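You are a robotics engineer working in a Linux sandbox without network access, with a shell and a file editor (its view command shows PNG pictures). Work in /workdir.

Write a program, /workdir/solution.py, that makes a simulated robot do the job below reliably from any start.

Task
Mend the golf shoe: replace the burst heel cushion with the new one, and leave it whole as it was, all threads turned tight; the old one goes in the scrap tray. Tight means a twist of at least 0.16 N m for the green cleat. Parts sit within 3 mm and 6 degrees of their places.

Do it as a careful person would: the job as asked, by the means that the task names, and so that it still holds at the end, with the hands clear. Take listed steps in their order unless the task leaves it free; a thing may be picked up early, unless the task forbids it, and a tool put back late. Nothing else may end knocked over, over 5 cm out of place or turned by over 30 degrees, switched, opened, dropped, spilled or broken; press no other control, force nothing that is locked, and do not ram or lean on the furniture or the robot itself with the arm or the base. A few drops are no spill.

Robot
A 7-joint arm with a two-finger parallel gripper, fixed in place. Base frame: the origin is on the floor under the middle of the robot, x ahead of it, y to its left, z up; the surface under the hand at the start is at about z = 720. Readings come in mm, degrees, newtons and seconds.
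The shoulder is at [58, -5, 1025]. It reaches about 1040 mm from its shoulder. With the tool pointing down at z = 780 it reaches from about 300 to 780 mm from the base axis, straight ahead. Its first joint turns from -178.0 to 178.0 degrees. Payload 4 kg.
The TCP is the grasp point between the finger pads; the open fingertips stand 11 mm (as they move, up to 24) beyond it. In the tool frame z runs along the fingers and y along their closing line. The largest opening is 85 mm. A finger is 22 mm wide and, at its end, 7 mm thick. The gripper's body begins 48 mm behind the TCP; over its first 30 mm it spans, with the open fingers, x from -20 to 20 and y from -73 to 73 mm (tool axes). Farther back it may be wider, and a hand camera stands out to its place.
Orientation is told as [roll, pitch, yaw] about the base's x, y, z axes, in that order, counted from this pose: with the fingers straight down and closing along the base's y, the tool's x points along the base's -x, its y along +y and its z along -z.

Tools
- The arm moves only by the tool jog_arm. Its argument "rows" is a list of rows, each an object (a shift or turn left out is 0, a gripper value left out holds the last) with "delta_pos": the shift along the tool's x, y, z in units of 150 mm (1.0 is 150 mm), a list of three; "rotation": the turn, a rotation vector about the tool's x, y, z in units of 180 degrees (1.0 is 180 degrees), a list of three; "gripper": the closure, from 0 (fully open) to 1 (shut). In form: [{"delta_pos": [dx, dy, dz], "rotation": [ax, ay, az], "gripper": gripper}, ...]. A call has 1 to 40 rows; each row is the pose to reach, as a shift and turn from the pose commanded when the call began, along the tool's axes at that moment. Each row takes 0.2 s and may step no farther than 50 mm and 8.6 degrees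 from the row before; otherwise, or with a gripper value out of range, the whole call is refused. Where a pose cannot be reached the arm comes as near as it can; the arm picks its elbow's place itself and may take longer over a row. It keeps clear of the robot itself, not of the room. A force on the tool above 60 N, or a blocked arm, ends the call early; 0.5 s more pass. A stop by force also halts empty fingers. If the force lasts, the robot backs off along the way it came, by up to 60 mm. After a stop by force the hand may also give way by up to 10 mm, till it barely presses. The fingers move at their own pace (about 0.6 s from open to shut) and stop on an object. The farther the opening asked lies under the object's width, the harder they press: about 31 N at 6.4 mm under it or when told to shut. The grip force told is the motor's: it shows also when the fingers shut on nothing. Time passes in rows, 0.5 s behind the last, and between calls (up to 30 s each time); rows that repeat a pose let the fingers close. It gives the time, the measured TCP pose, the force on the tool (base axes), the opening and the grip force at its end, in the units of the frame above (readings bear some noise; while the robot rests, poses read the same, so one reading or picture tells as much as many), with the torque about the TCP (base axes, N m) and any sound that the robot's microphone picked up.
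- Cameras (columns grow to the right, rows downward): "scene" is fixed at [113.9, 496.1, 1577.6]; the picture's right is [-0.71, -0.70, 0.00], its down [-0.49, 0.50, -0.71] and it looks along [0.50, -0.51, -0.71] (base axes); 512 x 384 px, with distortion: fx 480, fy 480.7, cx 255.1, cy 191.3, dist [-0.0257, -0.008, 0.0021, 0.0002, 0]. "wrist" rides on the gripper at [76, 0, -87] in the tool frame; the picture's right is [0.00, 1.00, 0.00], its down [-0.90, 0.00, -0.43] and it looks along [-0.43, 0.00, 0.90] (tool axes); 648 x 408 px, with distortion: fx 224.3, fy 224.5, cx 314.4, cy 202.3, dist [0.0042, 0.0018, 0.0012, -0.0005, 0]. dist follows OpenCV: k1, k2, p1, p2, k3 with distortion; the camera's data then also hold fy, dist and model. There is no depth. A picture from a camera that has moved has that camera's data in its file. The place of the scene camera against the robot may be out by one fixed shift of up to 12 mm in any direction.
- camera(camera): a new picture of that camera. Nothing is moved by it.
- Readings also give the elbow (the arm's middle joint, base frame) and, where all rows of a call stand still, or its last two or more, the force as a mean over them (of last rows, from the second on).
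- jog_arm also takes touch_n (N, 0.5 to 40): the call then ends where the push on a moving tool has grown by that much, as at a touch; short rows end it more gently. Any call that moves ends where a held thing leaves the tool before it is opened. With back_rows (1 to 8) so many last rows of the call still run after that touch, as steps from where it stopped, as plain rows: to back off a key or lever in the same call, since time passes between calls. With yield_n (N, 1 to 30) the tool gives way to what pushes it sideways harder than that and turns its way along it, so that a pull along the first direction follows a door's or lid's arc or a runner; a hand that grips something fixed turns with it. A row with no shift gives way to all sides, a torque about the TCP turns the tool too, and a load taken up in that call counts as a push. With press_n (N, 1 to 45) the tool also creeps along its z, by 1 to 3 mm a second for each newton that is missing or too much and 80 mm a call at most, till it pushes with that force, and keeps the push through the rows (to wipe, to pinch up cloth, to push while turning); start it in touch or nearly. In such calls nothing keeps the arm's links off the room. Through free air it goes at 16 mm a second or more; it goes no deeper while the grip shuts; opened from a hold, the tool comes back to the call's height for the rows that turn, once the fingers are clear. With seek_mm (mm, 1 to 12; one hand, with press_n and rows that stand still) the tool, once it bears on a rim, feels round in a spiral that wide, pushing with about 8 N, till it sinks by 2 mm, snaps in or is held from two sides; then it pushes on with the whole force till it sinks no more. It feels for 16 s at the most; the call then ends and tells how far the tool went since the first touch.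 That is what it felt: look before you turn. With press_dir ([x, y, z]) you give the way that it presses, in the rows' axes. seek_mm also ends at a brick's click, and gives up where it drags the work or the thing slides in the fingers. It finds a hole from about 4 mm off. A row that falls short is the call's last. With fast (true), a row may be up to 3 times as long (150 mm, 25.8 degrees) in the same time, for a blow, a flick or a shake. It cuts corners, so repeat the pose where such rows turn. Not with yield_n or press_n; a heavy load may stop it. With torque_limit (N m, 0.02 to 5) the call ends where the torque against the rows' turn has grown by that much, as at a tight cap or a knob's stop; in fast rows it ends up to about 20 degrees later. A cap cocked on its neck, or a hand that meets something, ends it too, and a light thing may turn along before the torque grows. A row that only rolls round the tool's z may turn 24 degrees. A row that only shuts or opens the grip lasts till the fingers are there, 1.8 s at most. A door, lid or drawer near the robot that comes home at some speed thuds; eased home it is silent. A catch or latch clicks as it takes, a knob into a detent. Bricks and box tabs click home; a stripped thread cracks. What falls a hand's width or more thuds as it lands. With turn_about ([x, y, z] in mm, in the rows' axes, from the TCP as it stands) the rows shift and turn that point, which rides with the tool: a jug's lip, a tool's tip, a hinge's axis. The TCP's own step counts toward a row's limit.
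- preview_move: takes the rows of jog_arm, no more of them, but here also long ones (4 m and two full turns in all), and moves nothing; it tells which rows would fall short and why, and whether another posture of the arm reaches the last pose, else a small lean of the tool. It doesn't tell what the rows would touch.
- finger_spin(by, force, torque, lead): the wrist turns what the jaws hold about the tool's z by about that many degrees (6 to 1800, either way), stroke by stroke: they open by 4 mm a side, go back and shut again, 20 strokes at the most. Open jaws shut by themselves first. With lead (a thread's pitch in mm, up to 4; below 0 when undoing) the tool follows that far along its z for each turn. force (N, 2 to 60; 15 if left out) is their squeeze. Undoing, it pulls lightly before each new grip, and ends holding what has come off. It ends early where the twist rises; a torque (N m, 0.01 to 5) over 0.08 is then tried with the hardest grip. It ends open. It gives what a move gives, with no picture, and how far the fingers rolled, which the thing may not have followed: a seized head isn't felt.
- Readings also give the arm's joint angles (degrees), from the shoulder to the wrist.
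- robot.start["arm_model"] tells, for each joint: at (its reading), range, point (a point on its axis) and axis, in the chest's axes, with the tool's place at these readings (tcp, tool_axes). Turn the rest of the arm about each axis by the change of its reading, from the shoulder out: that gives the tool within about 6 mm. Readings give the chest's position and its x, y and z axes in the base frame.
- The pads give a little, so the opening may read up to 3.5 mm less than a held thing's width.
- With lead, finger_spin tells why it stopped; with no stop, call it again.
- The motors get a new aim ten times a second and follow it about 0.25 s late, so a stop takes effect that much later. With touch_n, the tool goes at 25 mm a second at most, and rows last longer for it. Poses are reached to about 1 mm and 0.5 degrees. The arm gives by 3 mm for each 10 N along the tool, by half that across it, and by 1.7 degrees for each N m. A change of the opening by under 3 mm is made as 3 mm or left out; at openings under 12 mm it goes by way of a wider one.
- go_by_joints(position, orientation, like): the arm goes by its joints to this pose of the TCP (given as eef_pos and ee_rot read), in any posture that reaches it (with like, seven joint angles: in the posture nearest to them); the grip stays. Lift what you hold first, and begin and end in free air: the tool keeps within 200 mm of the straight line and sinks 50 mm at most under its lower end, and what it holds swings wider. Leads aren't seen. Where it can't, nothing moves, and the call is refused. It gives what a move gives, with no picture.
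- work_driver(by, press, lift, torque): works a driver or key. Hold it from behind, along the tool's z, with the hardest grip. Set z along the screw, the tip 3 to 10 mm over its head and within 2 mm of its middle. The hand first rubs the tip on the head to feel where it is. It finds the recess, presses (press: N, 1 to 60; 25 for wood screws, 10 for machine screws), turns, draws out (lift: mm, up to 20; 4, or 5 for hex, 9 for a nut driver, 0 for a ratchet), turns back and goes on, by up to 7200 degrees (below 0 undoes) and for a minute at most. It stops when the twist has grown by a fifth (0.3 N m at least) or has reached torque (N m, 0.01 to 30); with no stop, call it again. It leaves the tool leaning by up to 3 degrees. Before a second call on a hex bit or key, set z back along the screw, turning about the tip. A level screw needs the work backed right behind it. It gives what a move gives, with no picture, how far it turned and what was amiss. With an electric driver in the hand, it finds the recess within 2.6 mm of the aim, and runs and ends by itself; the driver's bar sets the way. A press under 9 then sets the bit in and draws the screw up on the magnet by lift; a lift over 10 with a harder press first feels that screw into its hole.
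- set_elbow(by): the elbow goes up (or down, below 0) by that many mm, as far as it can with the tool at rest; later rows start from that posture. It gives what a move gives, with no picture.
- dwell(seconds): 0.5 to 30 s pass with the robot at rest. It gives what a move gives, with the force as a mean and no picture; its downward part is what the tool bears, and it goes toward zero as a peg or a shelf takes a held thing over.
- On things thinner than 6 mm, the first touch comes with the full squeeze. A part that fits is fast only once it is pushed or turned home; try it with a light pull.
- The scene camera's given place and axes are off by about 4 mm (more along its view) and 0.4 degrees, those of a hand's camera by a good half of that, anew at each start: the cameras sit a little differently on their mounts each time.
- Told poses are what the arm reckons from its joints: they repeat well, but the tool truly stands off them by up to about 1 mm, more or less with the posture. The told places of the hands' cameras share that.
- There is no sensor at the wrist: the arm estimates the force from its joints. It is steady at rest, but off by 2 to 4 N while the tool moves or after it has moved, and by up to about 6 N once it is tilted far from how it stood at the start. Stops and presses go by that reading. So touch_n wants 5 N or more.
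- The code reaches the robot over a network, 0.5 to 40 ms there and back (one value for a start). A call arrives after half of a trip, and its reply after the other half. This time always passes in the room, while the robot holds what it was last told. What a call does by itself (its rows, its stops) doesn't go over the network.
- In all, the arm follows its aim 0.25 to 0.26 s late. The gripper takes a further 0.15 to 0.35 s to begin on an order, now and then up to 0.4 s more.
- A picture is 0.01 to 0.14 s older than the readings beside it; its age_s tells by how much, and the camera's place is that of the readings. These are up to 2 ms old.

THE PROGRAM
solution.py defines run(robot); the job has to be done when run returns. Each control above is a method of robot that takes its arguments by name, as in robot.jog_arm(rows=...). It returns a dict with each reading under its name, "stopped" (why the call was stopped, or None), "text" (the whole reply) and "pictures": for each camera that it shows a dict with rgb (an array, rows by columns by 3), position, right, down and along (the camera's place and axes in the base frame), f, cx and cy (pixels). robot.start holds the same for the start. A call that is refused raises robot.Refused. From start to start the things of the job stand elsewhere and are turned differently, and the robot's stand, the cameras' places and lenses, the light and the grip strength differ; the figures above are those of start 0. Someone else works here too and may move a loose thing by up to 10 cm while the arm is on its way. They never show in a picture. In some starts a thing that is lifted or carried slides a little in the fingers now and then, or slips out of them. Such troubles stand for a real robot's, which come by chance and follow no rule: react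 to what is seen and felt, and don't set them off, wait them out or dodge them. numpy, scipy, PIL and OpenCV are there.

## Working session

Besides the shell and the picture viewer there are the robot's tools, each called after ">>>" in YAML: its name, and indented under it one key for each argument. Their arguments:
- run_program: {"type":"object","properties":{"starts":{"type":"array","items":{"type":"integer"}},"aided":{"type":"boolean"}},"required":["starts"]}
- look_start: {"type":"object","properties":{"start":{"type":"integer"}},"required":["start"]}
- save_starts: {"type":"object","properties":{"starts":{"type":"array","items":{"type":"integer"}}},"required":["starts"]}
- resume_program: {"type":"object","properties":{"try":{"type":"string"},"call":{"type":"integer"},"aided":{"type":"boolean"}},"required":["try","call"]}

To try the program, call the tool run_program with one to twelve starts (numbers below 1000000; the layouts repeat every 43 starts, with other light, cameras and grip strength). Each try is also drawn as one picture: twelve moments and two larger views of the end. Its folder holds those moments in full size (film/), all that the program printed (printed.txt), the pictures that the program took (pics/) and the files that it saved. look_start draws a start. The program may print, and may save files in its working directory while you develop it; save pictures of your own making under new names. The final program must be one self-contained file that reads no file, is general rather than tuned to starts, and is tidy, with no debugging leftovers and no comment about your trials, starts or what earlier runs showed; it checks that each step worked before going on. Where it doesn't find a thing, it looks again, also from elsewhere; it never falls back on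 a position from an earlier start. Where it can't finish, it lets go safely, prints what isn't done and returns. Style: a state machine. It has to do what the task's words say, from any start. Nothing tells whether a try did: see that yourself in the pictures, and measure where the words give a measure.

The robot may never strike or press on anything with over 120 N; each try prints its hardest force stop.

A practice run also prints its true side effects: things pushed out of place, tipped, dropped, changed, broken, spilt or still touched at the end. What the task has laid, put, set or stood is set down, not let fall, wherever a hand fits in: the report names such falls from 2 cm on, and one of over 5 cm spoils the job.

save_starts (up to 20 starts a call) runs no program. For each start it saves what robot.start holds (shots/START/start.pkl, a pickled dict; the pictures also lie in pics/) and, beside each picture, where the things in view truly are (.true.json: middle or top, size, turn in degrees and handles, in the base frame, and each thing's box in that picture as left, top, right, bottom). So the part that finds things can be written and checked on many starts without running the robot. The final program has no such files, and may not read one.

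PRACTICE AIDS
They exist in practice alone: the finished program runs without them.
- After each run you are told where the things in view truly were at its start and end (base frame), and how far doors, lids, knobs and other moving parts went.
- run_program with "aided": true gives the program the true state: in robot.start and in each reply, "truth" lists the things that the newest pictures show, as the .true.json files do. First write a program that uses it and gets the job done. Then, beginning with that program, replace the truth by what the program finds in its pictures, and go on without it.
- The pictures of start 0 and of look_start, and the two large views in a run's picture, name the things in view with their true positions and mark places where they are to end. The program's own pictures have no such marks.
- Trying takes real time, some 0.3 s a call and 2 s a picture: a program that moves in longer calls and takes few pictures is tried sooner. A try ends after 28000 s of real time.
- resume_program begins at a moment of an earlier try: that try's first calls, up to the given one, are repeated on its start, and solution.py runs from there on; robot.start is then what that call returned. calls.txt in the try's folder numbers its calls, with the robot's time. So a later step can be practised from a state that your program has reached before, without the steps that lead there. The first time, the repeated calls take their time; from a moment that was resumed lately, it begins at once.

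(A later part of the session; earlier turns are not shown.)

```bash
cd /workdir && cat src/b_vision.py src/c_shapes.py
```

```text
# ---------------------------------------------------------------- outlines

class Outline:
    """Edge points of a thing with their outward normals.

    `tones` are colour weights under which the inside is the brighter side.  Where a wall
    of height `drops` faces the camera, its foot is the edge that is seen.
    """

    def __init__(self, points, normals, tones, drops):
        self.points, self.normals, self.tones, self.drops = points, normals, tones, drops

    @classmethod
    def of(cls, corners, z, tone, drop=0.0, step=2.0, closed=True):
        """The edges along a counter-clockwise polygon at height z."""
        corners = np.asarray(corners, float)
        ends = np.roll(corners, -1, axis=0) if closed else corners[1:]
        points, normals = [], []
        for start, end in zip(corners, ends):
            side = end - start
            length = np.linalg.norm(side)
            count = max(1, round(length / step))
            points += [(*(start + side * (i + 0.5) / count), z) for i in range(count)]
            normals += [(side[1] / length, -side[0] / length, 0.0)] * count
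        count = len(points)
        return cls(np.array(points), np.array(normals), np.tile(tone, (count, 1)), np.full(count, drop))

    def __add__(self, other):
        return Outline(*(np.concatenate(pair) for pair in zip(self.fields(), other.fields())))

    def fields(self):
        return self.points, self.normals, self.tones, self.drops

    def moved(self, frame):
        return Outline(apply(frame, self.points), self.normals @ frame[:3, :3].T, self.tones, self.drops)

    def where(self, keep):
        return Outline(*(field[keep] for field in self.fields()))


def arc(centre, radius, start=0.0, end=360.0, count=17):
    angles = np.radians(np.linspace(start, end, count))
    return np.c_[np.cos(angles), np.sin(angles)] * radius + centre


def hole(centre, radius):
    return arc(centre, radius)[:0:-1]


def rounded_box(length, width, radius):
    x, y = length / 2 - radius, width / 2 - radius
    centres = [(x, y), (-x, y), (-x, -y), (x, -y)]
    return np.vstack([arc(centre, radius, 90 * i, 90 * i + 90, 6) for i, centre in enumerate(centres)])


def curve(knots, step=2.0):
    """A smooth line through the knots."""
    knots = np.asarray(knots, float)
    run = np.r_[0, np.cumsum(np.linalg.norm(np.diff(knots, axis=0), axis=1))]
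    return PchipInterpolator(run, knots)(np.linspace(0, run[-1], round(run[-1] / step) + 1))


# ---------------------------------------------------------------- pictures

class View:
    """A picture and the pose of its camera; for the wrist camera also the hand's state."""

    def __init__(self, picture, camera, tool=None, width=None):
        self.rgb = cv2.GaussianBlur(picture["rgb"].astype(np.float32), (0, 0), 0.6)
        self.rgb *= 120.0 / max(float(self.rgb[:len(self.rgb) * 2 // 3].mean()), 1.0)
        self.lens = np.array([[picture["f"], 0, picture["cx"]],
                              [0, picture.get("fy", picture["f"]), picture["cy"]], [0, 0, 1.0]])
        self.dist = np.array(picture.get("dist", [0] * 5), float)
        self.camera, self.tool, self.width = camera, tool, width

    def project(self, local):
        """Pixels of points given in the camera's frame."""
        x, y = np.moveaxis(np.clip(local[..., :2] / np.maximum(local[..., 2:], 1.0), -2, 2), -1, 0)
        k1, k2, p1, p2, k3 = self.dist
        r = x * x + y * y
        gain = 1 + r * (k1 + r * (k2 + r * k3))
        bent = np.stack([x * gain + 2 * p1 * x * y + p2 * (r + 2 * x * x),
                         y * gain + p1 * (r + 2 * y * y) + 2 * p2 * x * y], axis=-1)
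        return bent * np.diag(self.lens)[:2] + self.lens[:2, 2]

    def pixels(self, points):
        return self.project(apply(inverse(self.camera), points))

    def on_level(self, pixels, z):
        """Where the rays through these pixels meet the level z."""
        flat = cv2.undistortPoints(np.reshape(pixels, (-1, 1, 2)).astype(float), self.lens, self.dist)[:, 0]
        rays = np.c_[flat, np.ones(len(flat))] @ self.camera[:3, :3].T
        eye = self.camera[:3, 3]
        return eye + rays * ((z - eye[2]) / np.minimum(rays[:, 2:], -0.05))

    def sample(self, pixels):
        pixels = pixels.astype(np.float32)
        return cv2.remap(self.rgb, pixels[..., 0], pixels[..., 1], cv2.INTER_CUBIC, borderMode=cv2.BORDER_REPLICATE)

    def sees(self, points):
        """Which points are in the picture and not behind the hand."""
        pixels = self.pixels(points)
        seen = np.all((pixels > 4) & (pixels < np.array(self.rgb.shape[1::-1]) - 5), axis=-1)
        if self.tool is None:
            return seen
        eye = apply(inverse(self.tool), self.camera[:3, 3])
        rays = apply(inverse(self.tool), points) - eye
        rays[np.abs(rays) < 1e-6] = 1e-6
        half, tip = self.width / 2, fingertip(self.width)
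        front = eye + rays * ((20 - eye[0]) / np.minimum(rays[..., :1], -1e-6))
        y, z = np.abs(front[..., 1]), front[..., 2]
        seen &= z > -50.5
        seen &= (y < 0.7 * half - 1) | (z > tip - 56)
        seen &= (y < 0.8 * half + 4) | (z > tip - 42 - 0.62 * np.maximum(y - 0.8 * half - 18, 0))
        for inner, outer, end in ((half - 1, half + 9, tip + 1), (half + 6, half + 18, tip - 5)):
            for side in (-1, 1):
                box = np.array([[-12, side * inner, tip - 45], [12, side * outer, end]])
                low, high = (box[0] - eye) / rays, (box[1] - eye) / rays
                enter, leave = np.minimum(low, high).max(axis=-1), np.maximum(low, high).min(axis=-1)
                seen &= (enter > leave) | (enter > 1)
        return seen

    def plan(self, frame, half, cell):
        """The picture laid flat on the frame's plane, and which of its cells are seen."""
        ticks = np.arange(-half, half + 1) * cell
        x, y = np.meshgrid(ticks, ticks)
        points = apply(frame, np.dstack([x, y, np.zeros_like(x)]))
        return self.sample(self.pixels(points)), self.sees(points)

    def blobs(self, test, least=6):
        """The pixels of each patch whose colour passes the test, the largest patch first."""
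        _, labels = cv2.connectedComponents(test(*np.moveaxis(self.rgb + 8, -1, 0)).astype(np.uint8))
        areas = np.bincount(labels.ravel())
        return [np.argwhere(labels == label)[:, ::-1] for label in np.argsort(-areas)[:40]
                if label and areas[label] >= least]


Fit = namedtuple("Fit", "pose support seen")


def find_edges(view, outline, frame, reach):
    """Look across the outline, lying at this pose, for the picture's edges.

    Gives the points that are in view, their normals in the picture, the edge's pixels and
    the edge's contrast.
    """
    eye = apply(inverse(frame), view.camera[:3, 3])
    points = outline.points.copy()
    points[:, 2] -= outline.drops * (np.sum((eye - points) * outline.normals, axis=1) > 0)
    keep = view.sees(apply(frame, points))
    points, normals, tones = points[keep], outline.normals[keep], outline.tones[keep]
    if not len(points):
        return points, np.zeros((0, 2)), np.zeros((0, 2)), np.zeros(0)
    pixels = view.pixels(apply(frame, points))
    along = view.pixels(apply(frame, points + 0.1 * np.cross(normals, [0, 0, 1]))) - pixels
    across = along[:, ::-1] * [1, -1] / (np.linalg.norm(along, axis=1, keepdims=True) + 1e-9)
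    outward = view.pixels(apply(frame, points + 0.1 * normals)) - pixels
    across *= np.sign(np.sum(across * outward, axis=1, keepdims=True))
    steps = np.arange(-reach - 1.5, reach + 1.6, 0.5)
    colours = view.sample(pixels[:, None] + steps[:, None] * across[:, None])
    profile = np.einsum("nsc,nc->ns", colours, tones)
    fall = profile[:, :-4] - profile[:, 4:]
    middle = fall[:, 1:-1]
    peaks = (middle >= fall[:, :-2]) & (middle >= fall[:, 2:]) & (middle > 0)
    merit = peaks * np.sqrt(np.maximum(middle, 0)) * np.exp(-0.5 * (steps[3:-3] / reach) ** 2)
    rows, best = np.arange(len(points)), merit.argmax(axis=1) + 1
    before, peak, after = fall[rows, best - 1], fall[rows, best], fall[rows, best + 1]
    offset = steps[best + 2] + 0.25 * np.clip((after - before) / np.maximum(2 * peak - before - after, 1e-6), -1, 1)
    return points, across, pixels + offset[:, None] * across, peak * (merit.max(axis=1) > 0)


def adjust(outline, views, place, spread, reaches=(4, 3, 2, 2, 1.5)):
    """Fit the parameters of `place`, which gives the outline's pose in each view.

    `spread` says how far each parameter may stand from zero.  Gives the parameters, the
    share of the outline in view that lies on edges, and the share that is in view.
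    """
    spread = np.asarray(spread, float)
    values = np.zeros(len(spread))
    for reach in reaches:
        edges = [find_edges(view, outline, frame, reach) for view, frame in zip(views, place(values))]
        contrast = np.concatenate([edge[3] for edge in edges])
        if len(contrast) < 12:
            return values, 0.0, 0.0

        def misses(trial):
            return np.concatenate([np.sum((view.pixels(apply(frame, points)) - pixels) * across, axis=1)
                                   for view, frame, (points, across, pixels, _) in zip(views, place(trial), edges)])

        miss = misses(values)
        slopes = np.array([(misses(values + 0.01 * unit) - miss) / 0.01 for unit in np.eye(len(values))]).T
        change = np.zeros(len(values))
        for scale in (reach / 2, reach / 3, reach / 4):
            weights = np.clip(contrast / 14, 0, 1) ** 2 / (1 + ((miss + slopes @ change) / scale) ** 2)
            weighted = slopes.T * weights
            change = -np.linalg.solve(weighted @ slopes + np.diag(spread ** -2), weighted @ miss + values / spread ** 2)
        values = values + change
    on_edge = (np.abs(miss + slopes @ change) < 0.8) & (contrast > 5)
    return values, float(on_edge.mean()), len(contrast) / len(outline.points) / len(views)


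def refine(outline, views, frame, spread, **options):
    """Fit a thing's pose, starting from `frame`; `spread` is per axis of shift and turn."""
    values, support, seen = adjust(outline, views, lambda step: [frame @ twist(step)] * len(views),
                                   np.maximum(spread, 1e-3), **options)
    return Fit(frame @ twist(values), support, seen)


def search(outline, view, frame, radius, yaws, cell, count=3):
    """The poses around `frame`, in its plane, at which the outline matches the picture best."""
    top = np.median(outline.points[:, 2])
    outline = outline.where(np.abs(outline.points[:, 2] - top) < 1.5)
    size = int(np.linalg.norm(outline.points[:, :2], axis=1).max() / cell) + 2
    span = int(radius / cell) + 1
    colours, seen = view.plan(frame @ pose((0, 0, top)), span + size, cell)
    tone = cv2.GaussianBlur(colours @ outline.tones[0].astype(np.float32), (0, 0), 0.9)
    slope = -np.dstack([cv2.Sobel(tone, cv2.CV_32F, 1, 0), cv2.Sobel(tone, cv2.CV_32F, 0, 1)]) / 8
    slope *= (seen / (np.linalg.norm(slope, axis=2) + 4))[..., None].astype(np.float32)
    scores = []
    for yaw in yaws:
        turned = outline.moved(pose(yaw=yaw))
        columns, rows = (np.rint(turned.points[:, :2] / cell).astype(int) + size).T
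        stencil = np.zeros((2 * size + 1, 2 * size + 1, 2), np.float32)
        np.add.at(stencil, (rows, columns), turned.normals[:, :2])
        scores.append(cv2.matchTemplate(slope, stencil, cv2.TM_CCORR))
    score, turn = np.max(scores, axis=0), np.argmax(scores, axis=0)
    found = []
    for _ in range(count):
        row, column = np.unravel_index(score.argmax(), score.shape)
        if score[row, column] <= 0:
            break
        found.append(frame @ pose(((column - span) * cell, (row - span) * cell, 0), yaws[turn[row, column]]))
        cv2.circle(score, (int(column), int(row)), max(2, size // 3), 0, -1)
    return found


# ---------------------------------------------------------------- the shoe and its parts

GREEN, BLUE, RED, ORANGE, BROWN = (0, 1, -0.8), (-1, 0, 1), (1, -1, 0), (0.8, 0, -1), (0.7, 0.1, -1)
LIGHT, DARK, STEEL = (0.33, 0.33, 0.33), (-0.8, -0.2, 0), (0, -1.2, 1.3)

STUDS = [(-31.0, 0.0), (31.0, 0.0)]
STUD_TIP = 33.5
CLEAT_SEATS = np.array([(-31, 0, 25), (31, 0, 25), (115.05, -20.9, 14.4), (115.05, 17.1, 14.4), (157.1, -1.8, 14.4)])
POCKET_FLOOR = -5.0
BOARD_LEVEL, TABLE_LEVEL = -131.0, -141.0

HEEL_EDGE = curve([(44, 29.6), (30, 29.1), (15, 28.6), (0, 28.1), (-12, 27.2), (-21.9, 25.4), (-30.9, 21.8),
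                   (-38.9, 15.9), (-44.1, 9), (-46.4, 0), (-44.1, -9), (-38.9, -15.9), (-30.9, -21.8),
                   (-21.9, -25.5), (-12, -27.2), (0, -27.6), (15, -27.2), (30, -26.7), (44, -26.3)])
SEAT_EDGE = curve([(76, 39.1), (60, 37.2), (45, 36.1), (30, 35.3), (15, 34.8), (0, 34.3), (-12, 33.5), (-22.2, 31.7),
                   (-32.3, 27.6), (-41.4, 20.3), (-47.3, 11.1), (-49.6, 0), (-47.3, -11.1), (-41.4, -20.3),
                   (-32.3, -27.6), (-22.2, -31.7), (-12, -33.3), (0, -33.5), (15, -32.9), (30, -32.2), (45, -32.2),
                   (60.3, -33.6), (76.5, -37.3)])
LAYER = np.vstack([HEEL_EDGE, [(45.6, -24.7), (45.6, 28)]])
SHANK = np.vstack([LAYER[:-1], [(45.6, -10.7), (89, -10.7), (89, 10.7), (45.6, 10.7)], LAYER[-1:]])
TOOTH = [(8.6, -2.9, 0), (12.2, -1.5, 0), (12.2, 1.5, 0), (8.6, 2.9, 0)]
GEAR = np.vstack([apply(pose(yaw=45 * i), TOOTH)[:, :2] for i in range(8)])


def heel_rim(z, tone, drop=0.0):
    return Outline.of(HEEL_EDGE, z, tone, drop, closed=False)


def breast(z, tone, drop=0.0):
    """The front edge of a heel layer, on either side of the plate's tongue."""
    return (Outline.of([(45.6, -25), (45.6, -14)], z, tone, drop, step=1, closed=False)
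            + Outline.of([(45.6, 14), (45.6, 27)], z, tone, drop, step=1, closed=False))


def stud_holes(z, tone):
    return Outline.of(hole(STUDS[0], 3.5), z, tone) + Outline.of(hole(STUDS[1], 3.5), z, tone)


def is_green(r, g, b):
    return (g > 1.4 * b) & (g > r)


def is_blue(r, g, b):
    return (b > 1.4 * r) & (b > 1.1 * g)


def is_brown(r, g, b):
    return (r > 1.45 * b) & (g > 1.2 * b) & (r > g)


def is_red(r, g, b):
    return r > 1.4 * g


def is_orange(r, g, b):
    return (r > 1.3 * g) & (g > 1.25 * b)


def is_grey(r, g, b):
    return (r + g + b > 270) & (b < 1.6 * r) & (r < 1.1 * b)


def is_dark(r, g, b):
    return (r + g + b < 310) & (b < 1.5 * r) & (r < 1.25 * b)


@dataclass
class Kind:
    """What a sort of thing looks like and how it is gripped."""
    outline: Outline
    colour: Callable            # the test that its top passes
    period: float               # it looks the same after this turn
    height: float
    span: tuple                 # it fills a capsule: (from x, to x, radius)
    width: float = 0.0          # the opening read while it is held
    opening: float = 70.0       # the opening to approach it with
    grip_x: float = 0.0
    tips: float = 3.0           # the fingertips' height over its underside
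    turns: tuple = (180, 0)     # the hand's yaws against it that can hold it
    play: tuple = (3, 1, 2, 0.7, 4, 3)      # how far it may shift and turn in the fingers
    rest: float = 0.0           # how far over its place it comes to rest when it is put on
    doubt: float = 2.0          # by how much its height may be misjudged in pictures
    proof: float = 0.55         # the share of its outline that has to lie on edges for a match
    held: Outline = None        # its outline in the hand, where that differs
    edgewise: float = 0.0       # its height on edge, if it can stand so

    @property
    def size(self):
        return np.linalg.norm(self.outline.points[:, :2], axis=1).max()


def cushion_kind(tone, colour):
    return Kind(Outline.of(rounded_box(36, 34, 7.5), 14, tone, drop=11, step=1.5), colour, 180, 16, (0, 0, 22),
                width=32.4, opening=46, tips=7, turns=(0, 90, 180, 270), play=(3, 0.1, 0.7, 0.1, 1, 0.1), doubt=5.5,
                edgewise=34)


CLEAT = Kind(Outline.of(GEAR, 12, GREEN, step=1.5) + Outline.of(hole((0, 0), 3), 12, GREEN), is_green, 45, 12,
             (0, 0, 13), width=22.8, opening=36, tips=2.5, turns=tuple(range(0, 360, 45)),
             play=(3, 0.1, 0.15, 0.1, 1, 10), rest=2.5, doubt=5.5, edgewise=23.5)
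HEEL = Kind(heel_rim(25, DARK, 10) + breast(25, DARK, 10), is_dark, 360, 25, (-18, 65, 30), width=57.2, grip_x=10,
            held=heel_rim(25, DARK) + stud_holes(25, LIGHT) + breast(0, ORANGE) + breast(14, BLUE))
WEDGE = Kind(Outline.of(LAYER, 14, ORANGE, 14), is_orange, 360, 14, (-18, 22, 30), width=57.2, grip_x=10)
TREAD = Kind(Outline.of(LAYER, 8, DARK, 8), is_dark, 360, 8, (-18, 22, 30), width=55, grip_x=10, tips=3.5,
             proof=0.66)
# The plate is held by the rib on its tongue; its x points away from there, so that the camera sees it.
PLATE = Kind(Outline.of(-SHANK, 3, STEEL, 3), is_grey, 360, 3, (-65, 18, 30), width=11.5, opening=24, grip_x=-64,
             tips=5, turns=(180,), play=(3, 1, 0.3, 0.3, 0.3, 3), rest=2)
NEW_CUSHION = cushion_kind(BLUE, is_blue)
OLD_CUSHION = cushion_kind(BROWN, is_brown)
TRAY = Kind(Outline.of(rounded_box(110, 90, 9), 24, RED, drop=22, step=3), is_red, 180, 24, (-14, 14, 52))
TRAY_WALLS = [(pose((0, y, 0)), -50, 50, 2) for y in (-43, 43)] + [(pose((x, 0, 0), 90), -40, 40, 2) for x in (-53, 53)]
TRAY_FLOOR = 4.0

WAIST = (Outline.of(SEAT_EDGE, 0, LIGHT, closed=False)
         + Outline.of([(80.4, 33), (80.4, 14)], 14.4, DARK, 14.4, closed=False)
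         + Outline.of([(80.4, -14), (80.4, -33)], 14.4, DARK, 14.4, closed=False))


# How a thing may lie: on a known level, upright on any level, or also aslant.
LEVEL, UPRIGHT, ASLANT = (4, 4, 0, 0, 0, 6), (4, 4, 8, 0, 0, 6), (4, 4, 8, 8, 8, 6)


def spot(kind, views, around, radius, spread=LEVEL, taken=(), leniency=0.0):
    """The best match for a thing near the pose `around`, or None.

    Matches at the poses in `taken` belong to other things.
    """
    view = views[-1]
    pixel = np.linalg.norm(around[:3, 3] - view.camera[:3, 3]) / view.lens[0, 0]
    cell = max(kind.size / 20, 0.6 * pixel)
    yaws = np.arange(0, kind.period, math.degrees(1.3 * cell / kind.size))
    count = len(taken) + (3 if radius < 100 else 9)
    starts = [around] + search(kind.outline, view, level(around), radius, yaws, cell, count)
    if kind.period == 180:
        starts += [start @ pose(yaw=90) for start in starts]
    reaches = (max(2 * cell / pixel, spread[2], 4), 4, 3, 2, 2, 1.5)
    fits = [refine(kind.outline, views, start, spread, reaches=reaches) for start in starts]
    others = view.pixels(np.reshape([frame[:3, 3] for frame in taken], (-1, 3)))
    fits = [fit for fit in fits if fit.support > kind.proof - leniency and fit.seen > 0.5
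            and slant(fit.pose) < 35 and has_colour(kind, view, fit.pose)
            and np.all(np.linalg.norm(others - view.pixels(fit.pose[:3, 3]), axis=1) * pixel > kind.size)]
    return max(fits, key=lambda fit: fit.support * fit.seen ** 0.5, default=None)


def has_colour(kind, view, frame):
    inside = apply(frame, kind.outline.points * [0.8, 0.8, 1])
    inside = inside[view.sees(inside)]
    return len(inside) > 0 and kind.colour(*(view.sample(view.pixels(inside)[None])[0] + 8).T).mean() > 0.4


def find_cleat_pattern(view, seat_level):
    """The shoe's pose from the pattern of its five cleats, or None."""
    pixels = [blob.mean(axis=0) for blob in view.blobs(is_green)[:20]]
    if len(pixels) < 4:
        return None
    height = seat_level + 28
    spots = view.on_level(pixels, height) @ [1, 1j, 0]
    model = CLEAT_SEATS @ [1, 1j, 0]
    best, least = None, 6.0
    for (i, j), (first, second) in itertools.product([(0, 4), (1, 4), (0, 2)], itertools.permutations(spots, 2)):
        turn = (second - first) / (model[j] - model[i])
        if not 0.8 < abs(turn) < 1.25:
            continue
        origin = first - turn * model[i]
        miss = np.minimum(np.abs((origin + turn * model)[:, None] - spots).min(axis=1), 15).mean()
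        if miss < least:
            best, least = (origin, turn), miss
    if best is None:
        return None
    origin, turn = best
    eye = view.camera[:3, 3]
    place = eye + (np.array([origin.real, origin.imag, height]) - eye) / abs(turn)
    return pose(place - [0, 0, 28], np.angle(turn, deg=True))


def sight_cleats(view, shoe, radius):
    """The pose of each cleat that is seen near its seat, by the seat's number."""
    found = {}
    for number, position in enumerate(CLEAT_SEATS):
        seat = shoe @ pose(position)
        if view.sees(apply(seat, CLEAT.outline.points)).mean() > 0.9:
            fit = spot(CLEAT, [view], seat, radius)
            if fit and fit.support > 0.65:
                found[number] = fit.pose
    return found


def bundle(views, sightings, shoe, spread):
    """The camera's offset on its mount and the shoe's pose that explain all sightings.

    `spread` holds the offset's likely size.  Also gives the typical miss in pixels.
    """
    tops = CLEAT_SEATS + [0, 0, CLEAT.height]
    seen = [(view, tops[number], view.pixels(apply(frame, [0, 0, CLEAT.height])))
            for view, found in zip(views, sightings) for number, frame in found.items()]

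    def misses(values):
        placed = shoe @ pose(values[6:9], values[9])
        return np.concatenate([view.project(apply(inverse(view.camera @ twist(values[:6])) @ placed, top)) - pixel
                               for view, top, pixel in seen] + [0.3 * values / spread])

    values = least_squares(misses, np.zeros(10), loss="soft_l1", f_scale=0.3).x
    return twist(values[:6]), shoe @ pose(values[6:9], values[9]), float(np.median(np.abs(misses(values)[:-10])))
```

```bash
cd /workdir && cat src/d_arm.py src/e_bench.py
```

```text
# ---------------------------------------------------------------- the arm

NEAREST = 245.0             # the wrist keeps this far from the shoulder, so that the elbow is never fully bent


def camera_pose(picture):
    frame = pose(picture["position"])
    frame[:3, :3] = Rotation.from_matrix(np.c_[picture["right"], picture["down"], picture["along"]]).as_matrix()
    return frame


def hand_spheres(tool, width):
    """Spheres (x, y, z, radius) that hold the hand, its cameras and the wrist at this pose and opening."""
    half, tip = width / 2, fingertip(width)
    sided = [(6, half + 3.5, tip - 6, 6), (-6, half + 3.5, tip - 6, 6), (0, half + 8, tip - 26, 12),
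             (0, half + 14, tip - 48, 17), (0, 38 + 0.3 * half, -60, 22), (55, 25, -165, 30)]
    middle = [(0, 0, -95, 42), (76, 0, -98, 28), (-52, 0, -95, 32)] + [(0, 0, z, 46) for z in range(-135, -320, -40)]
    spheres = np.array(sided + [(x, -y, z, r) for x, y, z, r in sided] + middle)
    return np.c_[apply(tool, spheres[:, :3]), spheres[:, 3]]


class Arm:
    """Moves the robot in base coordinates and keeps its latest readings."""

    def __init__(self, robot):
        self.robot = robot
        self.read(robot.start)
        self.aim = self.tool
        self.mount = inverse(self.tool) @ camera_pose(robot.start["pictures"]["wrist"])
        model = robot.start["arm_model"]
        points = np.array(model["point"])
        self.shoulder = np.array(robot.start["chest position"]) + [*points[0, :2], points[1, 2]]
        self.upper_arm = np.linalg.norm(points[3] - points[1])
        self.forearm = np.linalg.norm(points[5] - points[3])
        self.hand_length = np.linalg.norm(model["tcp"] - points[5])

    def read(self, reply):
        self.tool = pose(reply["eef_pos"])
        self.tool[:3, :3] = Rotation.from_euler("xyz", reply["ee_rot"], degrees=True).as_matrix() @ DOWN[:3, :3]
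        self.width, self.squeeze = reply["width"], reply["gripper_force"]
        self.force = np.array(reply["wrist_force"], float)
        self.joints = reply["joint angles"]
        return reply

    def look(self):
        picture = self.robot.camera(camera="wrist")["pictures"]["wrist"]
        return View(picture, self.tool @ self.mount, self.tool, self.width)

    def middle_yaw(self, position):
        """The hand's yaw at which the last joint stands in the middle of its range."""
        x, y = position[:2] - self.shoulder[:2]
        return math.degrees(math.atan2(y, x)) + 180

    def roll(self, tool):
        """About where the last joint stands at this pose."""
        return wrap(hand_yaw(tool) - self.middle_yaw(tool[:3, 3]))

    def wrist(self, tool):
        """Where the wrist is at this pose, counted from the shoulder."""
        return apply(tool, [0, 0, -self.hand_length]) - self.shoulder

    def inner_slack(self, tool):
        return np.linalg.norm(self.wrist(tool)) - NEAREST

    def slack(self, tool):
        """How far the wrist could move out from this pose before the elbow is straight or the wrist fully bent."""
        wrist = self.wrist(tool)
        span = np.linalg.norm(wrist)
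        fold = math.acos(min((self.forearm ** 2 + span ** 2 - self.upper_arm ** 2) / (2 * self.forearm * span), 1))
        slope = math.asin(wrist[2] / span) - fold
        forearm = np.r_[math.cos(slope) * wrist[:2] / np.linalg.norm(wrist[:2]), math.sin(slope)]
        bend = math.acos(np.clip(forearm @ tool[:3, 2], -1, 1))
        return min(self.upper_arm + self.forearm - span, self.hand_length * (math.radians(108) - bend))

    def is_contorted(self):
        """Whether the wrist has flipped over or the upper arm is wound far round."""
        return self.joints[5] < 0 or abs(self.joints[2]) > 90

    def within_reach(self, tool):
        """This pose or, if it lies too far out or in, the same with the hand leaning just enough."""
        axis = np.cross(tool[:3, 3] - self.shoulder, [0, 0, 1])
        step = twist([0, 0, 0, *(0.8 * axis / np.linalg.norm(axis))])[:3, :3]
        leaning = tool.copy()
        for _ in range(60):
            if self.inner_slack(leaning) < 0:
                leaning[:3, :3] = step.T @ leaning[:3, :3]
            elif self.slack(leaning) < 5:
                leaning[:3, :3] = step @ leaning[:3, :3]
            else:
                break
        return leaning

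    def turn_to(self, goal):
        """The change of yaw that leads to this pose within the last joint's range."""
        turn = wrap(hand_yaw(goal) - hand_yaw(self.aim))
        swing = self.middle_yaw(goal[:3, 3]) - self.middle_yaw(self.aim[:3, 3])
        return min((turn, turn - 360, turn + 360),
                   key=lambda option: abs(self.joints[6] + option - swing) - 10 * (option == turn))

    def path(self, goal, pace):
        turn = self.turn_to(goal)
        shift = goal[:3, 3] - self.aim[:3, 3]
        tilt = untwist(inverse(pose(yaw=turn) @ self.aim) @ goal)[3:]
        count = max(1, math.ceil(np.linalg.norm(shift) / pace), math.ceil((abs(turn) + np.linalg.norm(tilt)) / 6.5))
        poses = [self.aim]
        for share in np.arange(1, count + 1) / count:
            frame = pose(yaw=turn * share) @ self.aim @ twist([0, 0, 0, *(tilt * share)])
            frame[:3, 3] = self.aim[:3, 3] + shift * share
            step = untwist(inverse(poses[-1]) @ self.within_reach(frame))
            parts = 1 + int(np.linalg.norm(step[3:]) / 8)
            poses += [poses[-1] @ twist(step * (part + 1) / parts) for part in range(parts)]
        return poses[1:]

    def follow(self, poses, opening=None, **options):
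        """Go through these poses.  Gives why the arm stopped short, or None."""
        for first in range(0, len(poses), 20):
            part = poses[first:first + 20]
            steps = [untwist(inverse(self.aim) @ frame) for frame in part]
            rows = [{"delta_pos": (step[:3] / 150).tolist(), "rotation": (step[3:] / 180).tolist()} for step in steps]
            if opening is not None:
                rows[0]["gripper"] = 1 - opening / 85
            reply = self.read(self.robot.jog_arm(rows=rows, **options))
            if reply["stopped"] or "out of reach" in reply["text"]:
                self.aim = self.tool
                return reply["stopped"] or "out of reach"
            self.aim = part[-1]
        miss = untwist(inverse(self.aim) @ self.tool)
        self.aim = self.tool if np.abs(miss).max() > 3 else self.aim @ twist(miss / 3)
        return None

    def move(self, goal, pace=45.0, opening=None, **options):
        """Go straight to a pose, by `pace` mm a row.  Gives why the arm stopped short, or None."""
        return self.follow(self.path(self.within_reach(goal), pace), opening, **options)

    def grip(self, opening):
        self.read(self.robot.jog_arm(rows=[{"gripper": 1 - opening / 85}]))

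    def seek(self):
        """Press lightly along the fingers and feel round for a hole."""
        self.read(self.robot.jog_arm(rows=[{"delta_pos": [0, 0, 0]}] * 2, press_n=10, seek_mm=3))
        self.aim = self.tool

    def slide(self, shift):
        """Shift the tool sideways while it presses lightly down."""
        turn = self.aim[:3, :3].T
        rows = [{"delta_pos": (turn @ shift * share / 150).tolist()} for share in np.linspace(0, 1, 16)]
        self.read(self.robot.jog_arm(rows=rows, press_n=7, press_dir=(turn @ [0, 0, -1]).tolist()))
        self.aim = self.tool

    def swing(self, goal):
        """Go to a pose in free air by the joints, with the elbow up."""
        like = [self.middle_yaw(goal[:3, 3]) - 180, 30, 0, 70, 0, 80, self.roll(goal)]
        angles = Rotation.from_matrix(goal[:3, :3] @ DOWN[:3, :3]).as_euler("xyz", degrees=True)
        reply = self.read(self.robot.go_by_joints(position=goal[:3, 3].tolist(), orientation=angles.tolist(),
                                                  like=[float(angle) for angle in like]))
        self.aim = self.tool
        return reply["stopped"]

    def spin(self, **options):
        reply = self.read(self.robot.finger_spin(**options))
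        self.aim = self.tool
        return reply



# ---------------------------------------------------------------- the bench

WORKTOP = 720.0             # about where the table is; the true heights are measured
TRAVEL = 105.0              # the TCP's height over the heel seat on its way about
CRAMPED = 160.0             # the awkwardness from which a pose of the hand is ruled out
HOVER = 45.0                # the hand's height over its grip while it measures a thing
LOOKOUTS = [(260, -20), (60, -90), (-200, -30), (60, 0), (400, -40), (60, -230), (60, 110)]


@dataclass(eq=False)
class Thing:
    name: str
    kind: Kind
    home: np.ndarray = None     # its place in the shoe's frame
    parking: float = 0.0        # where along the shoe it is best set aside
    pose: np.ndarray = None     # where it was last seen or set down
    upside_down: bool = False


def squared(kind, in_hand):
    """Of a thing's poses in the hand that look alike, the one whose front faces the camera."""
    if kind is CLEAT:
        return in_hand @ pose(yaw=-heading(DOWN @ in_hand @ pose(yaw=180)))
    return in_hand if in_hand[0, 0] > -0.5 or kind.period > 180 else in_hand @ pose(yaw=180)


def clamped(kind, in_hand):
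    """The pose that a thing takes in the hand when the fingers shut on its sides."""
    middle = [0, 0, kind.height / 2]
    frame = twist([0, 0, 0, math.degrees(math.atan(in_hand[1, 2] / in_hand[2, 2])), 0, 0]) @ in_hand
    frame[:3, 3] += apply(in_hand, middle) - apply(frame, middle)
    frame[1, 3] = 0
    return squared(kind, frame)


def cheapest(options):
    """The choice with the least cost among pairs of cost and choice, or None."""
    return min(options, key=lambda option: option[0], default=(0, None))[1]


def alike(first, second):
    """Whether two poses of the hand are much the same."""
    return bool(np.all(np.abs(untwist(inverse(first) @ second)) < [10, 10, 20, 15, 15, 25]))


def is_square(in_hand):
    """Whether a thing is held upright, with its front toward the camera."""
    return in_hand[0, 0] > 0.9 and slant(in_hand) < 7


class Bench:
    """Where the shoe and the things around it are, and the poses that the hand can take among them."""

    def __init__(self, arm):
        self.arm = arm
        pocket = pose((0, 0, POCKET_FLOOR))
        self.cleats = [Thing("the rear heel cleat", CLEAT, pose(CLEAT_SEATS[0]), -130),
                       Thing("the front heel cleat", CLEAT, pose(CLEAT_SEATS[1]), -80)]
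        self.heel = Thing("the heel's three layers", HEEL, pose(), 20)
        self.layers = [Thing("the heel wedge", WEDGE, pose()),
                       Thing("the shank plate", PLATE, pose((0, 0, 14), 180)),
                       Thing("the heel tread", TREAD, pose((0, 0, 17)))]
        self.old = Thing("the burst cushion", OLD_CUSHION, pocket, 160)
        self.new = Thing("the new cushion", NEW_CUSHION, pocket, 160)
        self.tray = Thing("the scrap tray", TRAY)
        self.things = [*self.cleats, self.heel, *self.layers, self.old, self.new, self.tray]
        self.shoe = None            # the shoe's pose
        self.landmarks = None       # the edges of the shoe that stay in sight all along
        self.board_view = None      # the latest picture from above the shoe
        self.misses = []            # the grips that have come to nothing
        self.bumps = []             # the places on the board where something unseen lies in the way

    def over(self, position):
        """The upright hand at a place in the shoe's frame, with the camera on the toe's side."""
        return hand_pose(apply(self.shoe, position), heading(self.shoe) + 180)

    def board(self, x, y, yaw=0.0):
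        return self.shoe @ pose((x, y, BOARD_LEVEL), yaw)

    def on_shoe(self, frame):
        return frame[2, 3] > self.shoe[2, 3] - 40

    def on_board(self, frame):
        return abs(frame[2, 3] - self.board(0, 0)[2, 3]) < 0.1

    def is_near(self, frame):
        """Whether a pose lies on the board or on the table round it, short of the leaflet."""
        x, y, _ = apply(inverse(self.shoe), frame[:3, 3])
        return -420 < x < 550 and -450 < y < 170

    def in_tray(self, point):
        return bool(np.all(np.abs(apply(inverse(self.tray.pose), point)[:2]) < [50, 40]))

    def ground(self, point):
        """The height of the board at a point or, beside the board, of the table."""
        x, y, _ = apply(inverse(self.shoe), point)
        return self.shoe[2, 3] + (BOARD_LEVEL if -355 < x < 485 and -185 < y < 115 else TABLE_LEVEL)

    def vantage(self, point, height, yaw):
        """The hand's pose from which the camera has a good view of a point."""
        back = 76 - (height + 87) * 0.25
        tool = hand_pose(np.asarray(point) + [0, 0, height], yaw) @ pose((-back, 0, 0))
        inward = pose(yaw=self.arm.middle_yaw(tool[:3, 3]))[:3, 0]
        return pose(inward * max(25 - self.arm.slack(tool), 0) * 1.2) @ tool

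    def watch_shoe(self, view):
        """Bring the shoe's pose up to date from a picture taken above it."""
        fit = refine(self.landmarks, [view], self.shoe, [1, 1, 0, 0, 0, 0.03], reaches=(3, 2, 1.5, 1.5))
        if fit.support < 0.6:
            starts = search(self.landmarks, view, self.shoe, 130, np.arange(-40, 41, 1.5), 1.5)
            fits = [refine(self.landmarks, [view], start, [4, 4, 0, 0, 0, 3]) for start in starts]
            fit = max(fits, key=lambda fit: fit.support * fit.seen, default=fit)
        if fit.support < 0.6 or fit.seen < 0.3:
            return False
        for thing in self.things:
            if thing.pose is not None and self.on_shoe(thing.pose):
                thing.pose = fit.pose @ inverse(self.shoe) @ thing.pose
        self.shoe, self.board_view = fit.pose, view
        return True

    def doubles(self, thing):
        """The poses of the other things that look like this one."""
        if thing.kind is not CLEAT:
            return []
        return ([self.shoe @ pose(seat) for seat in CLEAT_SEATS[2:]]
                + [cleat.pose for cleat in self.cleats if cleat is not thing])

    def clearance(self, spheres, ignore):
        """The least distance of these spheres (base frame) from the shoe, its stand and the things around."""
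        capsules = [(self.board(0, 0), *span, 37 - BOARD_LEVEL) for span in ((-12, 95, 39), (95, 142, 46))]
        capsules += [(self.board(0, y), -5, 135, 36, 14) for y in (-30, 30)]
        for thing in self.things:
            if thing.pose is not None and not self.on_shoe(thing.pose) and thing not in ignore:
                parts = TRAY_WALLS if thing is self.tray else [(pose(), *thing.kind.span)]
                capsules += [(thing.pose @ frame, *span, thing.kind.height) for frame, *span in parts]
        least = math.inf
        for frame, start, end, radius, height in capsules:
            x, y, z = apply(inverse(frame), spheres[:, :3]).T
            side = np.hypot(x - np.clip(x, start, end), y) - radius
            gaps = np.where(z > height, np.hypot(np.maximum(side, 0), z - height), side)
            least = min(least, (gaps - spheres[:, 3]).min())
        return least

    def awkwardness(self, tool, opening, ignore):
        """How much a pose near the board, and the way down to it, suffer from tight room or the arm's limits."""
        way = [self.arm.within_reach(raised(tool, height)) for height in (0, 60, 120)]
        spheres = np.vstack([hand_spheres(frame, opening) for frame in way])
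        beyond_board = (apply(inverse(self.shoe), spheres[:, :3])[:, 1] + spheres[:, 3]).max() - 150
        return (12 * max(12 - self.clearance(spheres, ignore), 0) + 2 * max(beyond_board, 0)
                + 10 * max(18 - min(self.arm.slack(tool), self.arm.inner_slack(tool)), 0)
                + 3 * max(abs(self.arm.roll(tool)) - 135, 0))

    def grip_pose(self, kind, frame, turn=180.0, lean=0.0):
        """The hand's pose round a thing that lies at `frame`, with the fingertips clear of the ground."""
        corner = 1.5 + 6 * math.cos(math.radians(lean)) + 11 * math.sin(math.radians(abs(lean)))
        pivot = hand_pose([kind.grip_x, 0, max(kind.tips + 6, corner)], turn, lean)
        return (level(frame) if kind.edgewise else frame) @ pivot @ pose((0, 0, 6 - fingertip(kind.width)))

    def plan_grip(self, thing):
        """The hand's pose that takes the thing where it lies, or None if there is no room."""
        kind, on_shoe = thing.kind, self.on_shoe(thing.pose)
        leans = [0] if on_shoe else [-45] if thing.upside_down else range(-50, 51, 10)
        options = []
        for turn, lean in itertools.product(kind.turns, leans):
            tool = self.grip_pose(kind, thing.pose, turn, lean)
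            cost = 0 if on_shoe else self.awkwardness(tool, kind.opening, [thing])
            if cost < CRAMPED:
                cost += abs(lean) + 0.05 * abs(wrap(hand_yaw(tool) - heading(self.shoe) - 180))
                cost += 40 * (not is_square(clamped(kind, inverse(tool) @ thing.pose)))
                cost += 25 * sum(alike(tool, miss) for miss in self.misses)
                options.append((cost - 8 * alike(raised(tool, HOVER), self.arm.aim), tool))
        return cheapest(options)

    def plan_touch(self, thing, ways, steepest):
        """The hand's poses that lead the shut fingertips along the easiest of some ways, or None.

        The ways are given in the thing's frame, for the lowest edge of the fingertips.
        """
        options = []
        for way, turn, lean in itertools.product(ways, range(0, 360, 45), range(-steepest, steepest + 1, 10)):
            tip = hand_pose([0, 0, 0], turn, lean) @ pose((-11 * np.sign(lean), 0, -fingertip(0)))
            tools = [level(thing.pose) @ pose(point) @ tip for point in way]
            cost = max(self.awkwardness(tool, 0, [thing, *self.layers]) for tool in tools)
            if cost < CRAMPED:
                options.append((cost + abs(lean) + 0.2 * (turn % 90), tools))
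        return cheapest(options)

    def plan_push(self, thing, sides):
        """The start and end of a rising stroke that tips a thing off its edge toward one of these sides, or None."""
        half, top = thing.kind.height / 2, thing.kind.edgewise
        landings = {side: np.array([[*apply(thing.pose, [side * (half + top / 2), 0, 0]), top / 2]]) for side in sides}
        return self.plan_touch(thing, [[(-side * (half + 18), 0, 0.3 * top), (side * half, 0, top)]
                                       for side in sides if self.clearance(landings[side], [thing]) > 0], 0)

    def plan_drag(self, thing):
        """The start and end of a stroke that draws a thing by its top to where there is room, or None."""
        kind = thing.kind
        top = np.array([0, 0, max(kind.height, kind.edgewise)])

        def cramp(direction):
            grip = self.grip_pose(kind, level(thing.pose) @ pose(55 * direction))
            return self.awkwardness(grip, kind.opening, self.things)

        directions = sorted((pose(yaw=yaw)[:3, 0] for yaw in range(0, 360, 30)), key=cramp)
        strokes = (self.plan_touch(thing, [[top - 0.3 * kind.size * direction, top + length * direction]], 50)
                   for length in (50, 25, 10) for direction in directions[:2])
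        return next(filter(None, strokes), None)

    def patch_of(self, thing, view):
        """Where a patch of a thing's colour and size is seen on the ground, with x across its narrow way; or None."""
        kind = thing.kind
        for blob in view.blobs(kind.colour, least=25):
            ground = self.ground(view.on_level(blob, self.board(0, 0)[2, 3]).mean(axis=0))
            middle = ground + kind.edgewise / 2
            doubles = [view.on_level(view.pixels(frame[:3, 3]), middle)[0, :2] for frame in self.doubles(thing)]
            centre, sides, angle = cv2.minAreaRect(view.on_level(blob, middle)[:, :2].astype(np.float32))
            frame = pose((*centre, ground), angle + 90 * (sides[0] > sides[1]))
            if (0.5 * kind.height < min(sides) and 0.7 * kind.edgewise < max(sides) < 1.8 * kind.edgewise
                    and len(blob) > 0.7 * cv2.contourArea(cv2.convexHull(blob.astype(np.int32)))
                    and all(math.dist(centre, double) > 22 for double in doubles)
                    and self.is_near(frame) and not self.in_tray(frame[:3, 3])
                    and self.clearance(np.array([[*centre, ground + 15, 0]]), [thing]) > 0):
                return frame
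        return None

    def bareness(self, frames, kind):
        """For each pose, the share of the board round a thing lying there that is seen to be free."""
        start, end, radius = kind.span
        margin = radius + 12
        x, y = np.meshgrid(np.arange(start - margin, end + margin + 1, 4), np.arange(-margin, margin + 1, 4))
        patch = np.c_[x.ravel(), y.ravel(), np.zeros(x.size)]
        points = np.array([apply(frame, patch) for frame in frames])
        seen = self.board_view.sees(points)
        colours = np.log(self.board_view.sample(self.board_view.pixels(points)).clip(0) + 10)
        colours -= np.median(colours[seen], axis=0)
        shade = colours.mean(axis=-1)
        plain = (np.abs(colours - shade[..., None]).max(axis=-1) < 0.09) & (np.abs(shade) < 0.55)
        return np.where(seen, plain, 0.8).mean(axis=1)

    def plan_parking(self, thing, in_hand):
        """Where on the board a held thing is best set down, so that it can be taken again squarely."""
        kind = thing.kind
        start, end, radius = kind.span
        body = np.array([(x, 0, 0) for x in np.linspace(start, end, 5)])
        spots = list(itertools.product(range(-280, 381, 12), (-130, -145, -70, -10)))
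        options = []
        for (x, y), bare in zip(spots, self.bareness([self.board(x, y) for x, y in spots], kind)):
            room = self.clearance(np.c_[apply(self.board(x, y), body), np.full(5, radius)], [thing])
            cost = 0.1 * abs(x - thing.parking) + 0.3 * abs(y + 130) + 600 * (1 - bare) + 10 * max(22 - room, 0)
            cost += 150 * any(apart(self.board(x, y), bump) < kind.size + 45 for bump in [*self.bumps, self.tray.pose])
            options += [(cost, self.board(x, y, yaw)) for yaw in range(0, 360, kind.period)]
        best, least = None, math.inf
        for cost, place in sorted(options, key=lambda option: option[0]):
            if cost < least:
                tools = place @ inverse(in_hand), self.grip_pose(kind, place)
                cost += max(self.awkwardness(tool, kind.opening, [thing]) for tool in tools)
                cost += 0.05 * abs(self.arm.turn_to(tools[0]))
            if cost < least:
                best, least = place, cost
        return best

    def plan_scrapping(self, in_hand):
        """The hand's pose that lays the burst cushion in the middle of the tray."""
        options = []
        for turn, lean in itertools.product(range(0, 360, 15), range(-45, 46, 5)):
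            hand = hand_pose([0, 0, 0], heading(self.tray.pose) + turn, lean)
            tilt = slant(hand @ in_hand)
            middle = apply(self.tray.pose, [0, 0, TRAY_FLOOR + 8 + 18 * math.sin(math.radians(tilt))])
            tool = pose(middle) @ hand @ pose(-apply(in_hand, [0, 0, 8]))
            cost = tilt + 0.2 * max(lean, 0) + 0.03 * abs(wrap(hand_yaw(tool) - hand_yaw(self.arm.aim)))
            options.append((cost + self.awkwardness(tool, OLD_CUSHION.opening, [self.old, self.tray]), tool))
        return cheapest(options)
```

```bash
cd /workdir && cat src/f_worker.py
```

```text
# ---------------------------------------------------------------- moving, feeling and looking

class Worker(Bench):
    """The small skills that the states are made of."""

    def __init__(self, arm):
        super().__init__(arm)
        self.held = None            # the thing between the fingers
        self.in_hand = None         # its pose in the tool's frame
        self.sure_grip = False      # it was taken from lying flat on the board, so that pose can be trusted

    def holds(self, kind):
        return self.arm.squeeze > 10 and abs(self.arm.width - kind.width) < 5

    def check_hold(self):
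        if self.held and not self.holds(self.held.kind):
            raise Lost

    def go(self, goal, pace=45.0, opening=None):
        """Move through free air; slowly, and ready to stop at a touch, where that is close beside the shoe."""
        tight = (self.landmarks is not None and not self.on_shoe(goal)
                 and self.clearance(hand_spheres(goal, self.arm.width), self.things) < 10)
        stopped = self.arm.move(goal, 5, opening, touch_n=20) if tight else self.arm.move(goal, pace, opening)
        self.check_hold()
        if stopped:
            raise Blocked(stopped)

    def rise(self):
        gap = self.shoe[2, 3] + TRAVEL - self.arm.aim[2, 3]
        if gap > 12:
            self.go(raised(self.arm.aim, gap), 35)

    def unwind(self):
        """Bring the arm back to its usual posture, high over the board."""
        self.arm.move(raised(self.arm.aim, TRAVEL))
        with contextlib.suppress(self.arm.robot.Refused):
            self.arm.swing(self.arm.within_reach(self.over((60, -130, 2 * TRAVEL))))

    def travel(self, goal, opening=None):
        """Go up, across and down to a pose."""
        self.rise()
        if self.arm.is_contorted():
            self.unwind()
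        gap = max(self.shoe[2, 3] + TRAVEL - goal[2, 3], 0)
        self.go(raised(goal, gap), opening=opening)
        if gap:
            self.go(goal, 25)

    def feel_way(self, goal, pace=3.0, force=6.0):
        """Move slowly toward a pose until something resists.  Gives the tool's height over that pose."""
        self.arm.move(goal, pace, touch_n=force)
        self.check_hold()
        return self.arm.tool[2, 3] - goal[2, 3]

    def feel_top(self, thing, margin=5.0):
        """Touch a thing in its place with the shut fingers.  Gives how much too high it stands."""
        touch = self.over(apply(thing.home, [0, 0, thing.kind.height + fingertip(0)]))
        self.go(raised(touch, STUD_TIP), opening=0)
        errors = []
        for _ in range(2):
            self.go(raised(touch, margin + 2), 20)
            errors.append(self.feel_way(raised(touch, -margin), pace=2) - margin)
        self.go(raised(touch, STUD_TIP))
        return min(errors)

    def release(self):
        """Let the held thing go and draw the hand clear of it."""
        thing, self.held = self.held, None
        thing.pose = self.arm.tool @ self.in_hand
        self.arm.grip(thing.kind.opening)
        self.go(raised(self.arm.aim, 45), 20)

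    def set_down(self, leeway):
        """Set the held thing down on the board, unless it meets something more than `leeway` too soon."""
        thing = self.held
        place = self.plan_parking(thing, self.in_hand)
        tool = place @ inverse(self.in_hand)
        self.travel(raised(tool, 35))
        self.feel_way(raised(tool, 8), pace=5)
        if self.feel_way(raised(tool, -14)) - 14 > leeway:
            self.bumps.append(place)
            return False
        self.release()
        thing.pose = place
        return True

    def push_over(self, thing, sides):
        """Tip a thing off its edge with the shut fingers.  Gives whether there was room to try."""
        stroke = self.plan_push(thing, sides)
        if stroke is None:
            return False
        self.travel(raised(stroke[0], thing.kind.edgewise + 10), 0)
        if self.feel_way(stroke[0], pace=5) < 5:
            self.feel_way(stroke[1], pace=5, force=10)
        self.go(raised(self.arm.aim, 30), 15)
        return True

    def visit_shoe(self):
        """Go above the shoe and see how it stands; beside it with the plate, which would hide it."""
        side = -90 if self.held and self.held.kind is PLATE else 0
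        near, far = (50, side, TRAVEL), (90, side, TRAVEL + 70)
        for position in (near, near, far, near):
            goal = self.over(position)
            self.travel(goal, None if self.held else 85)
            view = self.arm.look()
            if self.watch_shoe(view) and position is near and apart(goal, self.over(near)) < 10:
                return view
        raise Trouble("the shoe is not to be seen where it stood")

    def sees_heel_seated(self, view):
        fit = spot(HEEL, [view], self.shoe, 3)
        return fit is not None and np.abs(untwist(inverse(self.shoe) @ fit.pose)).max() < 3

    def best_match(self, thing, view, around, radius, heights):
        """The best match for a thing near a pose, tried on several levels, or None."""
        spread = LEVEL if thing is self.tray else ASLANT
        fits = [spot(thing.kind, [view], raised(around, height), radius, spread, self.doubles(thing))
                for height in heights]
        return max(filter(None, fits), key=lambda fit: fit.support, default=None)

    def survey_shoe(self, thing):
        """Look for a thing anywhere on top of the shoe."""
        view = self.visit_shoe()
        return self.best_match(thing, view, self.shoe @ pose((60, 0, 0)), 110, range(-5, 56, 15))

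    def look_down(self, frame, yaw):
        """A picture of the board round a place, taken from over the shoe's height."""
        self.travel(self.vantage([*frame[:2, 3], self.board(0, 0)[2, 3]], TRAVEL - BOARD_LEVEL + 10, yaw))
        return self.arm.look()

    def board_views(self, thing):
        """Pictures of where a thing last was, then of the whole board, each with the place that it looks at."""
        places = [self.board(x, y) for x, y in LOOKOUTS]
        if thing.pose is not None:
            places.insert(0, pose([*thing.pose[:2, 3], places[0][2, 3]]))
        for turn, place in itertools.product((180, 270), places):
            with contextlib.suppress(Blocked):
                yield self.look_down(place, heading(self.shoe) + turn), place

    def survey_board(self, thing):
        """Look for a thing that lies face up anywhere on the board; a second picture gives its height."""
        for view, around in self.board_views(thing):
            fit = self.best_match(thing, view, around, 260, (0, 15) if thing in self.layers else (0,))
            if fit and self.is_near(fit.pose) and thing is not self.tray:
                along = self.shoe[:3, 0] * math.copysign(70, apply(inverse(self.shoe), fit.pose[:3, 3])[0] - 60)
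                views = [view, self.look_down(pose(along) @ fit.pose, hand_yaw(self.arm.aim))]
                fit = spot(thing.kind, views, fit.pose, 25, ASLANT, self.doubles(thing))
            if fit and self.is_near(fit.pose):
                return fit
        return None

    def survey_patch(self, thing):
        """Look for a thing by its colour alone, and again from above it.  Gives whether it is found."""
        for view, around in self.board_views(thing):
            frame = self.patch_of(thing, view)
            if frame is not None and apart(frame, around) > 25:
                frame = self.patch_of(thing, self.look_down(frame, hand_yaw(self.arm.aim)))
            if frame is not None:
                thing.pose = frame
                return True
        return False

    def find_tray(self):
        fit = self.survey_board(self.tray) or self.survey_board(self.tray)
        if fit is None:
            raise Trouble(f"{self.tray.name} is not to be found")
        self.tray.pose = fit.pose

    def is_scrapped(self):
        """Whether a new look at the tray shows the burst cushion in it."""
        self.find_tray()
        view = self.arm.look()
        return any(self.in_tray(view.on_level(blob, self.tray.pose[2, 3] + 18).mean(axis=0))
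                   for blob in view.blobs(is_brown, least=40))

    def examine(self, thing):
        """Measure a thing's pose from two places just above it.  Gives whether it is there."""
        kind, hover = thing.kind, self.arm.aim
        sides = [hover @ pose((x, y, -25)) for x in (35, -15) for y in (35, -35)]
        self.go(min(sides, key=lambda side: self.awkwardness(side, kind.opening, [thing])))
        views = [self.arm.look()]
        self.go(hover)
        views.append(self.arm.look())
        return self.fit_seated(thing, views) or self.fit_loose(thing, views)

    def fit_seated(self, thing, views):
        """Whether a thing that is taken to be in its place is seen there; if so, its pose is brought up to date."""
        home = self.shoe @ thing.home
        if thing.kind is CLEAT or np.abs(untwist(inverse(home) @ thing.pose)).max() > 3:
            return False
        fit = refine(thing.kind.outline, views, home, LEVEL)
        if fit.support < 0.65 or apart(fit.pose, home) > 3:
            return False
        thing.pose = refine(thing.kind.outline, views[1:], fit.pose, LEVEL).pose
        return True

    def fit_loose(self, thing, views):
        """The same for a thing that may lie anyhow near its last pose; after misses a poorer match will do."""
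        kind, doubles, leniency = thing.kind, self.doubles(thing), 0.07 * min(len(self.misses), 3)
        upright = spot(kind, views, level(thing.pose), 25, UPRIGHT, doubles, leniency)
        aslant = spot(kind, views, thing.pose, 25, ASLANT, doubles, leniency)
        if aslant and (upright is None or upright.support < min(aslant.support - 0.1, 0.7)):
            thing.pose = aslant.pose
        elif upright:
            home, ground = self.shoe @ thing.home, self.ground(upright.pose[:3, 3])
            if apart(upright.pose, home) < 4 and upright.pose[2, 3] < home[2, 3] + kind.doubt:
                upright.pose[2, 3] = home[2, 3]
            elif abs(upright.pose[2, 3] - ground) < kind.doubt:
                upright.pose[2, 3] = ground
            thing.pose = refine(kind.outline, views[1:], upright.pose, LEVEL).pose
        return bool(upright or aslant)

    def is_at(self, kind, frame):
        """Whether a new picture shows such a thing at this pose."""
        fit = spot(kind, [self.arm.look()], frame, 4, ASLANT, leniency=0.1)
        return fit is not None and apart(fit.pose, frame) < 4

    def see_hold(self):
        """Measure how the held thing lies between the fingers.  Gives whether it is held squarely."""
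        kind, view = self.held.kind, self.arm.look()
        outline = kind.held or kind.outline
        if kind is CLEAT:
            starts = search(outline, view, self.arm.tool @ self.in_hand, 6, np.arange(0, 45, 4), 0.6, 1)
        else:
            starts = [self.arm.tool @ pose((shift, 0, 0)) @ self.in_hand for shift in (0, -4, 4)]
        fits = [refine(outline, [view], start, kind.play, reaches=(6, 4, 3, 2, 2, 1.5)) for start in starts]
        fit = max(fits, key=lambda fit: fit.support, default=None)
        if fit is None or fit.support < 0.45:
            return False
        self.in_hand = squared(kind, inverse(self.arm.tool) @ fit.pose)
        return is_square(self.in_hand)

    def reach_cleat(self, cleat, lift):
        """Put the open fingers round a cleat on its stud.  Gives the hand's pose, or None."""
        seat = raised(self.shoe @ cleat.home, lift)
        grip = self.grip_pose(CLEAT, seat)
        self.go(raised(grip, 22), opening=CLEAT.opening)
        return grip if self.feel_way(grip, pace=5) < 2 and self.is_at(CLEAT, seat) else None
```

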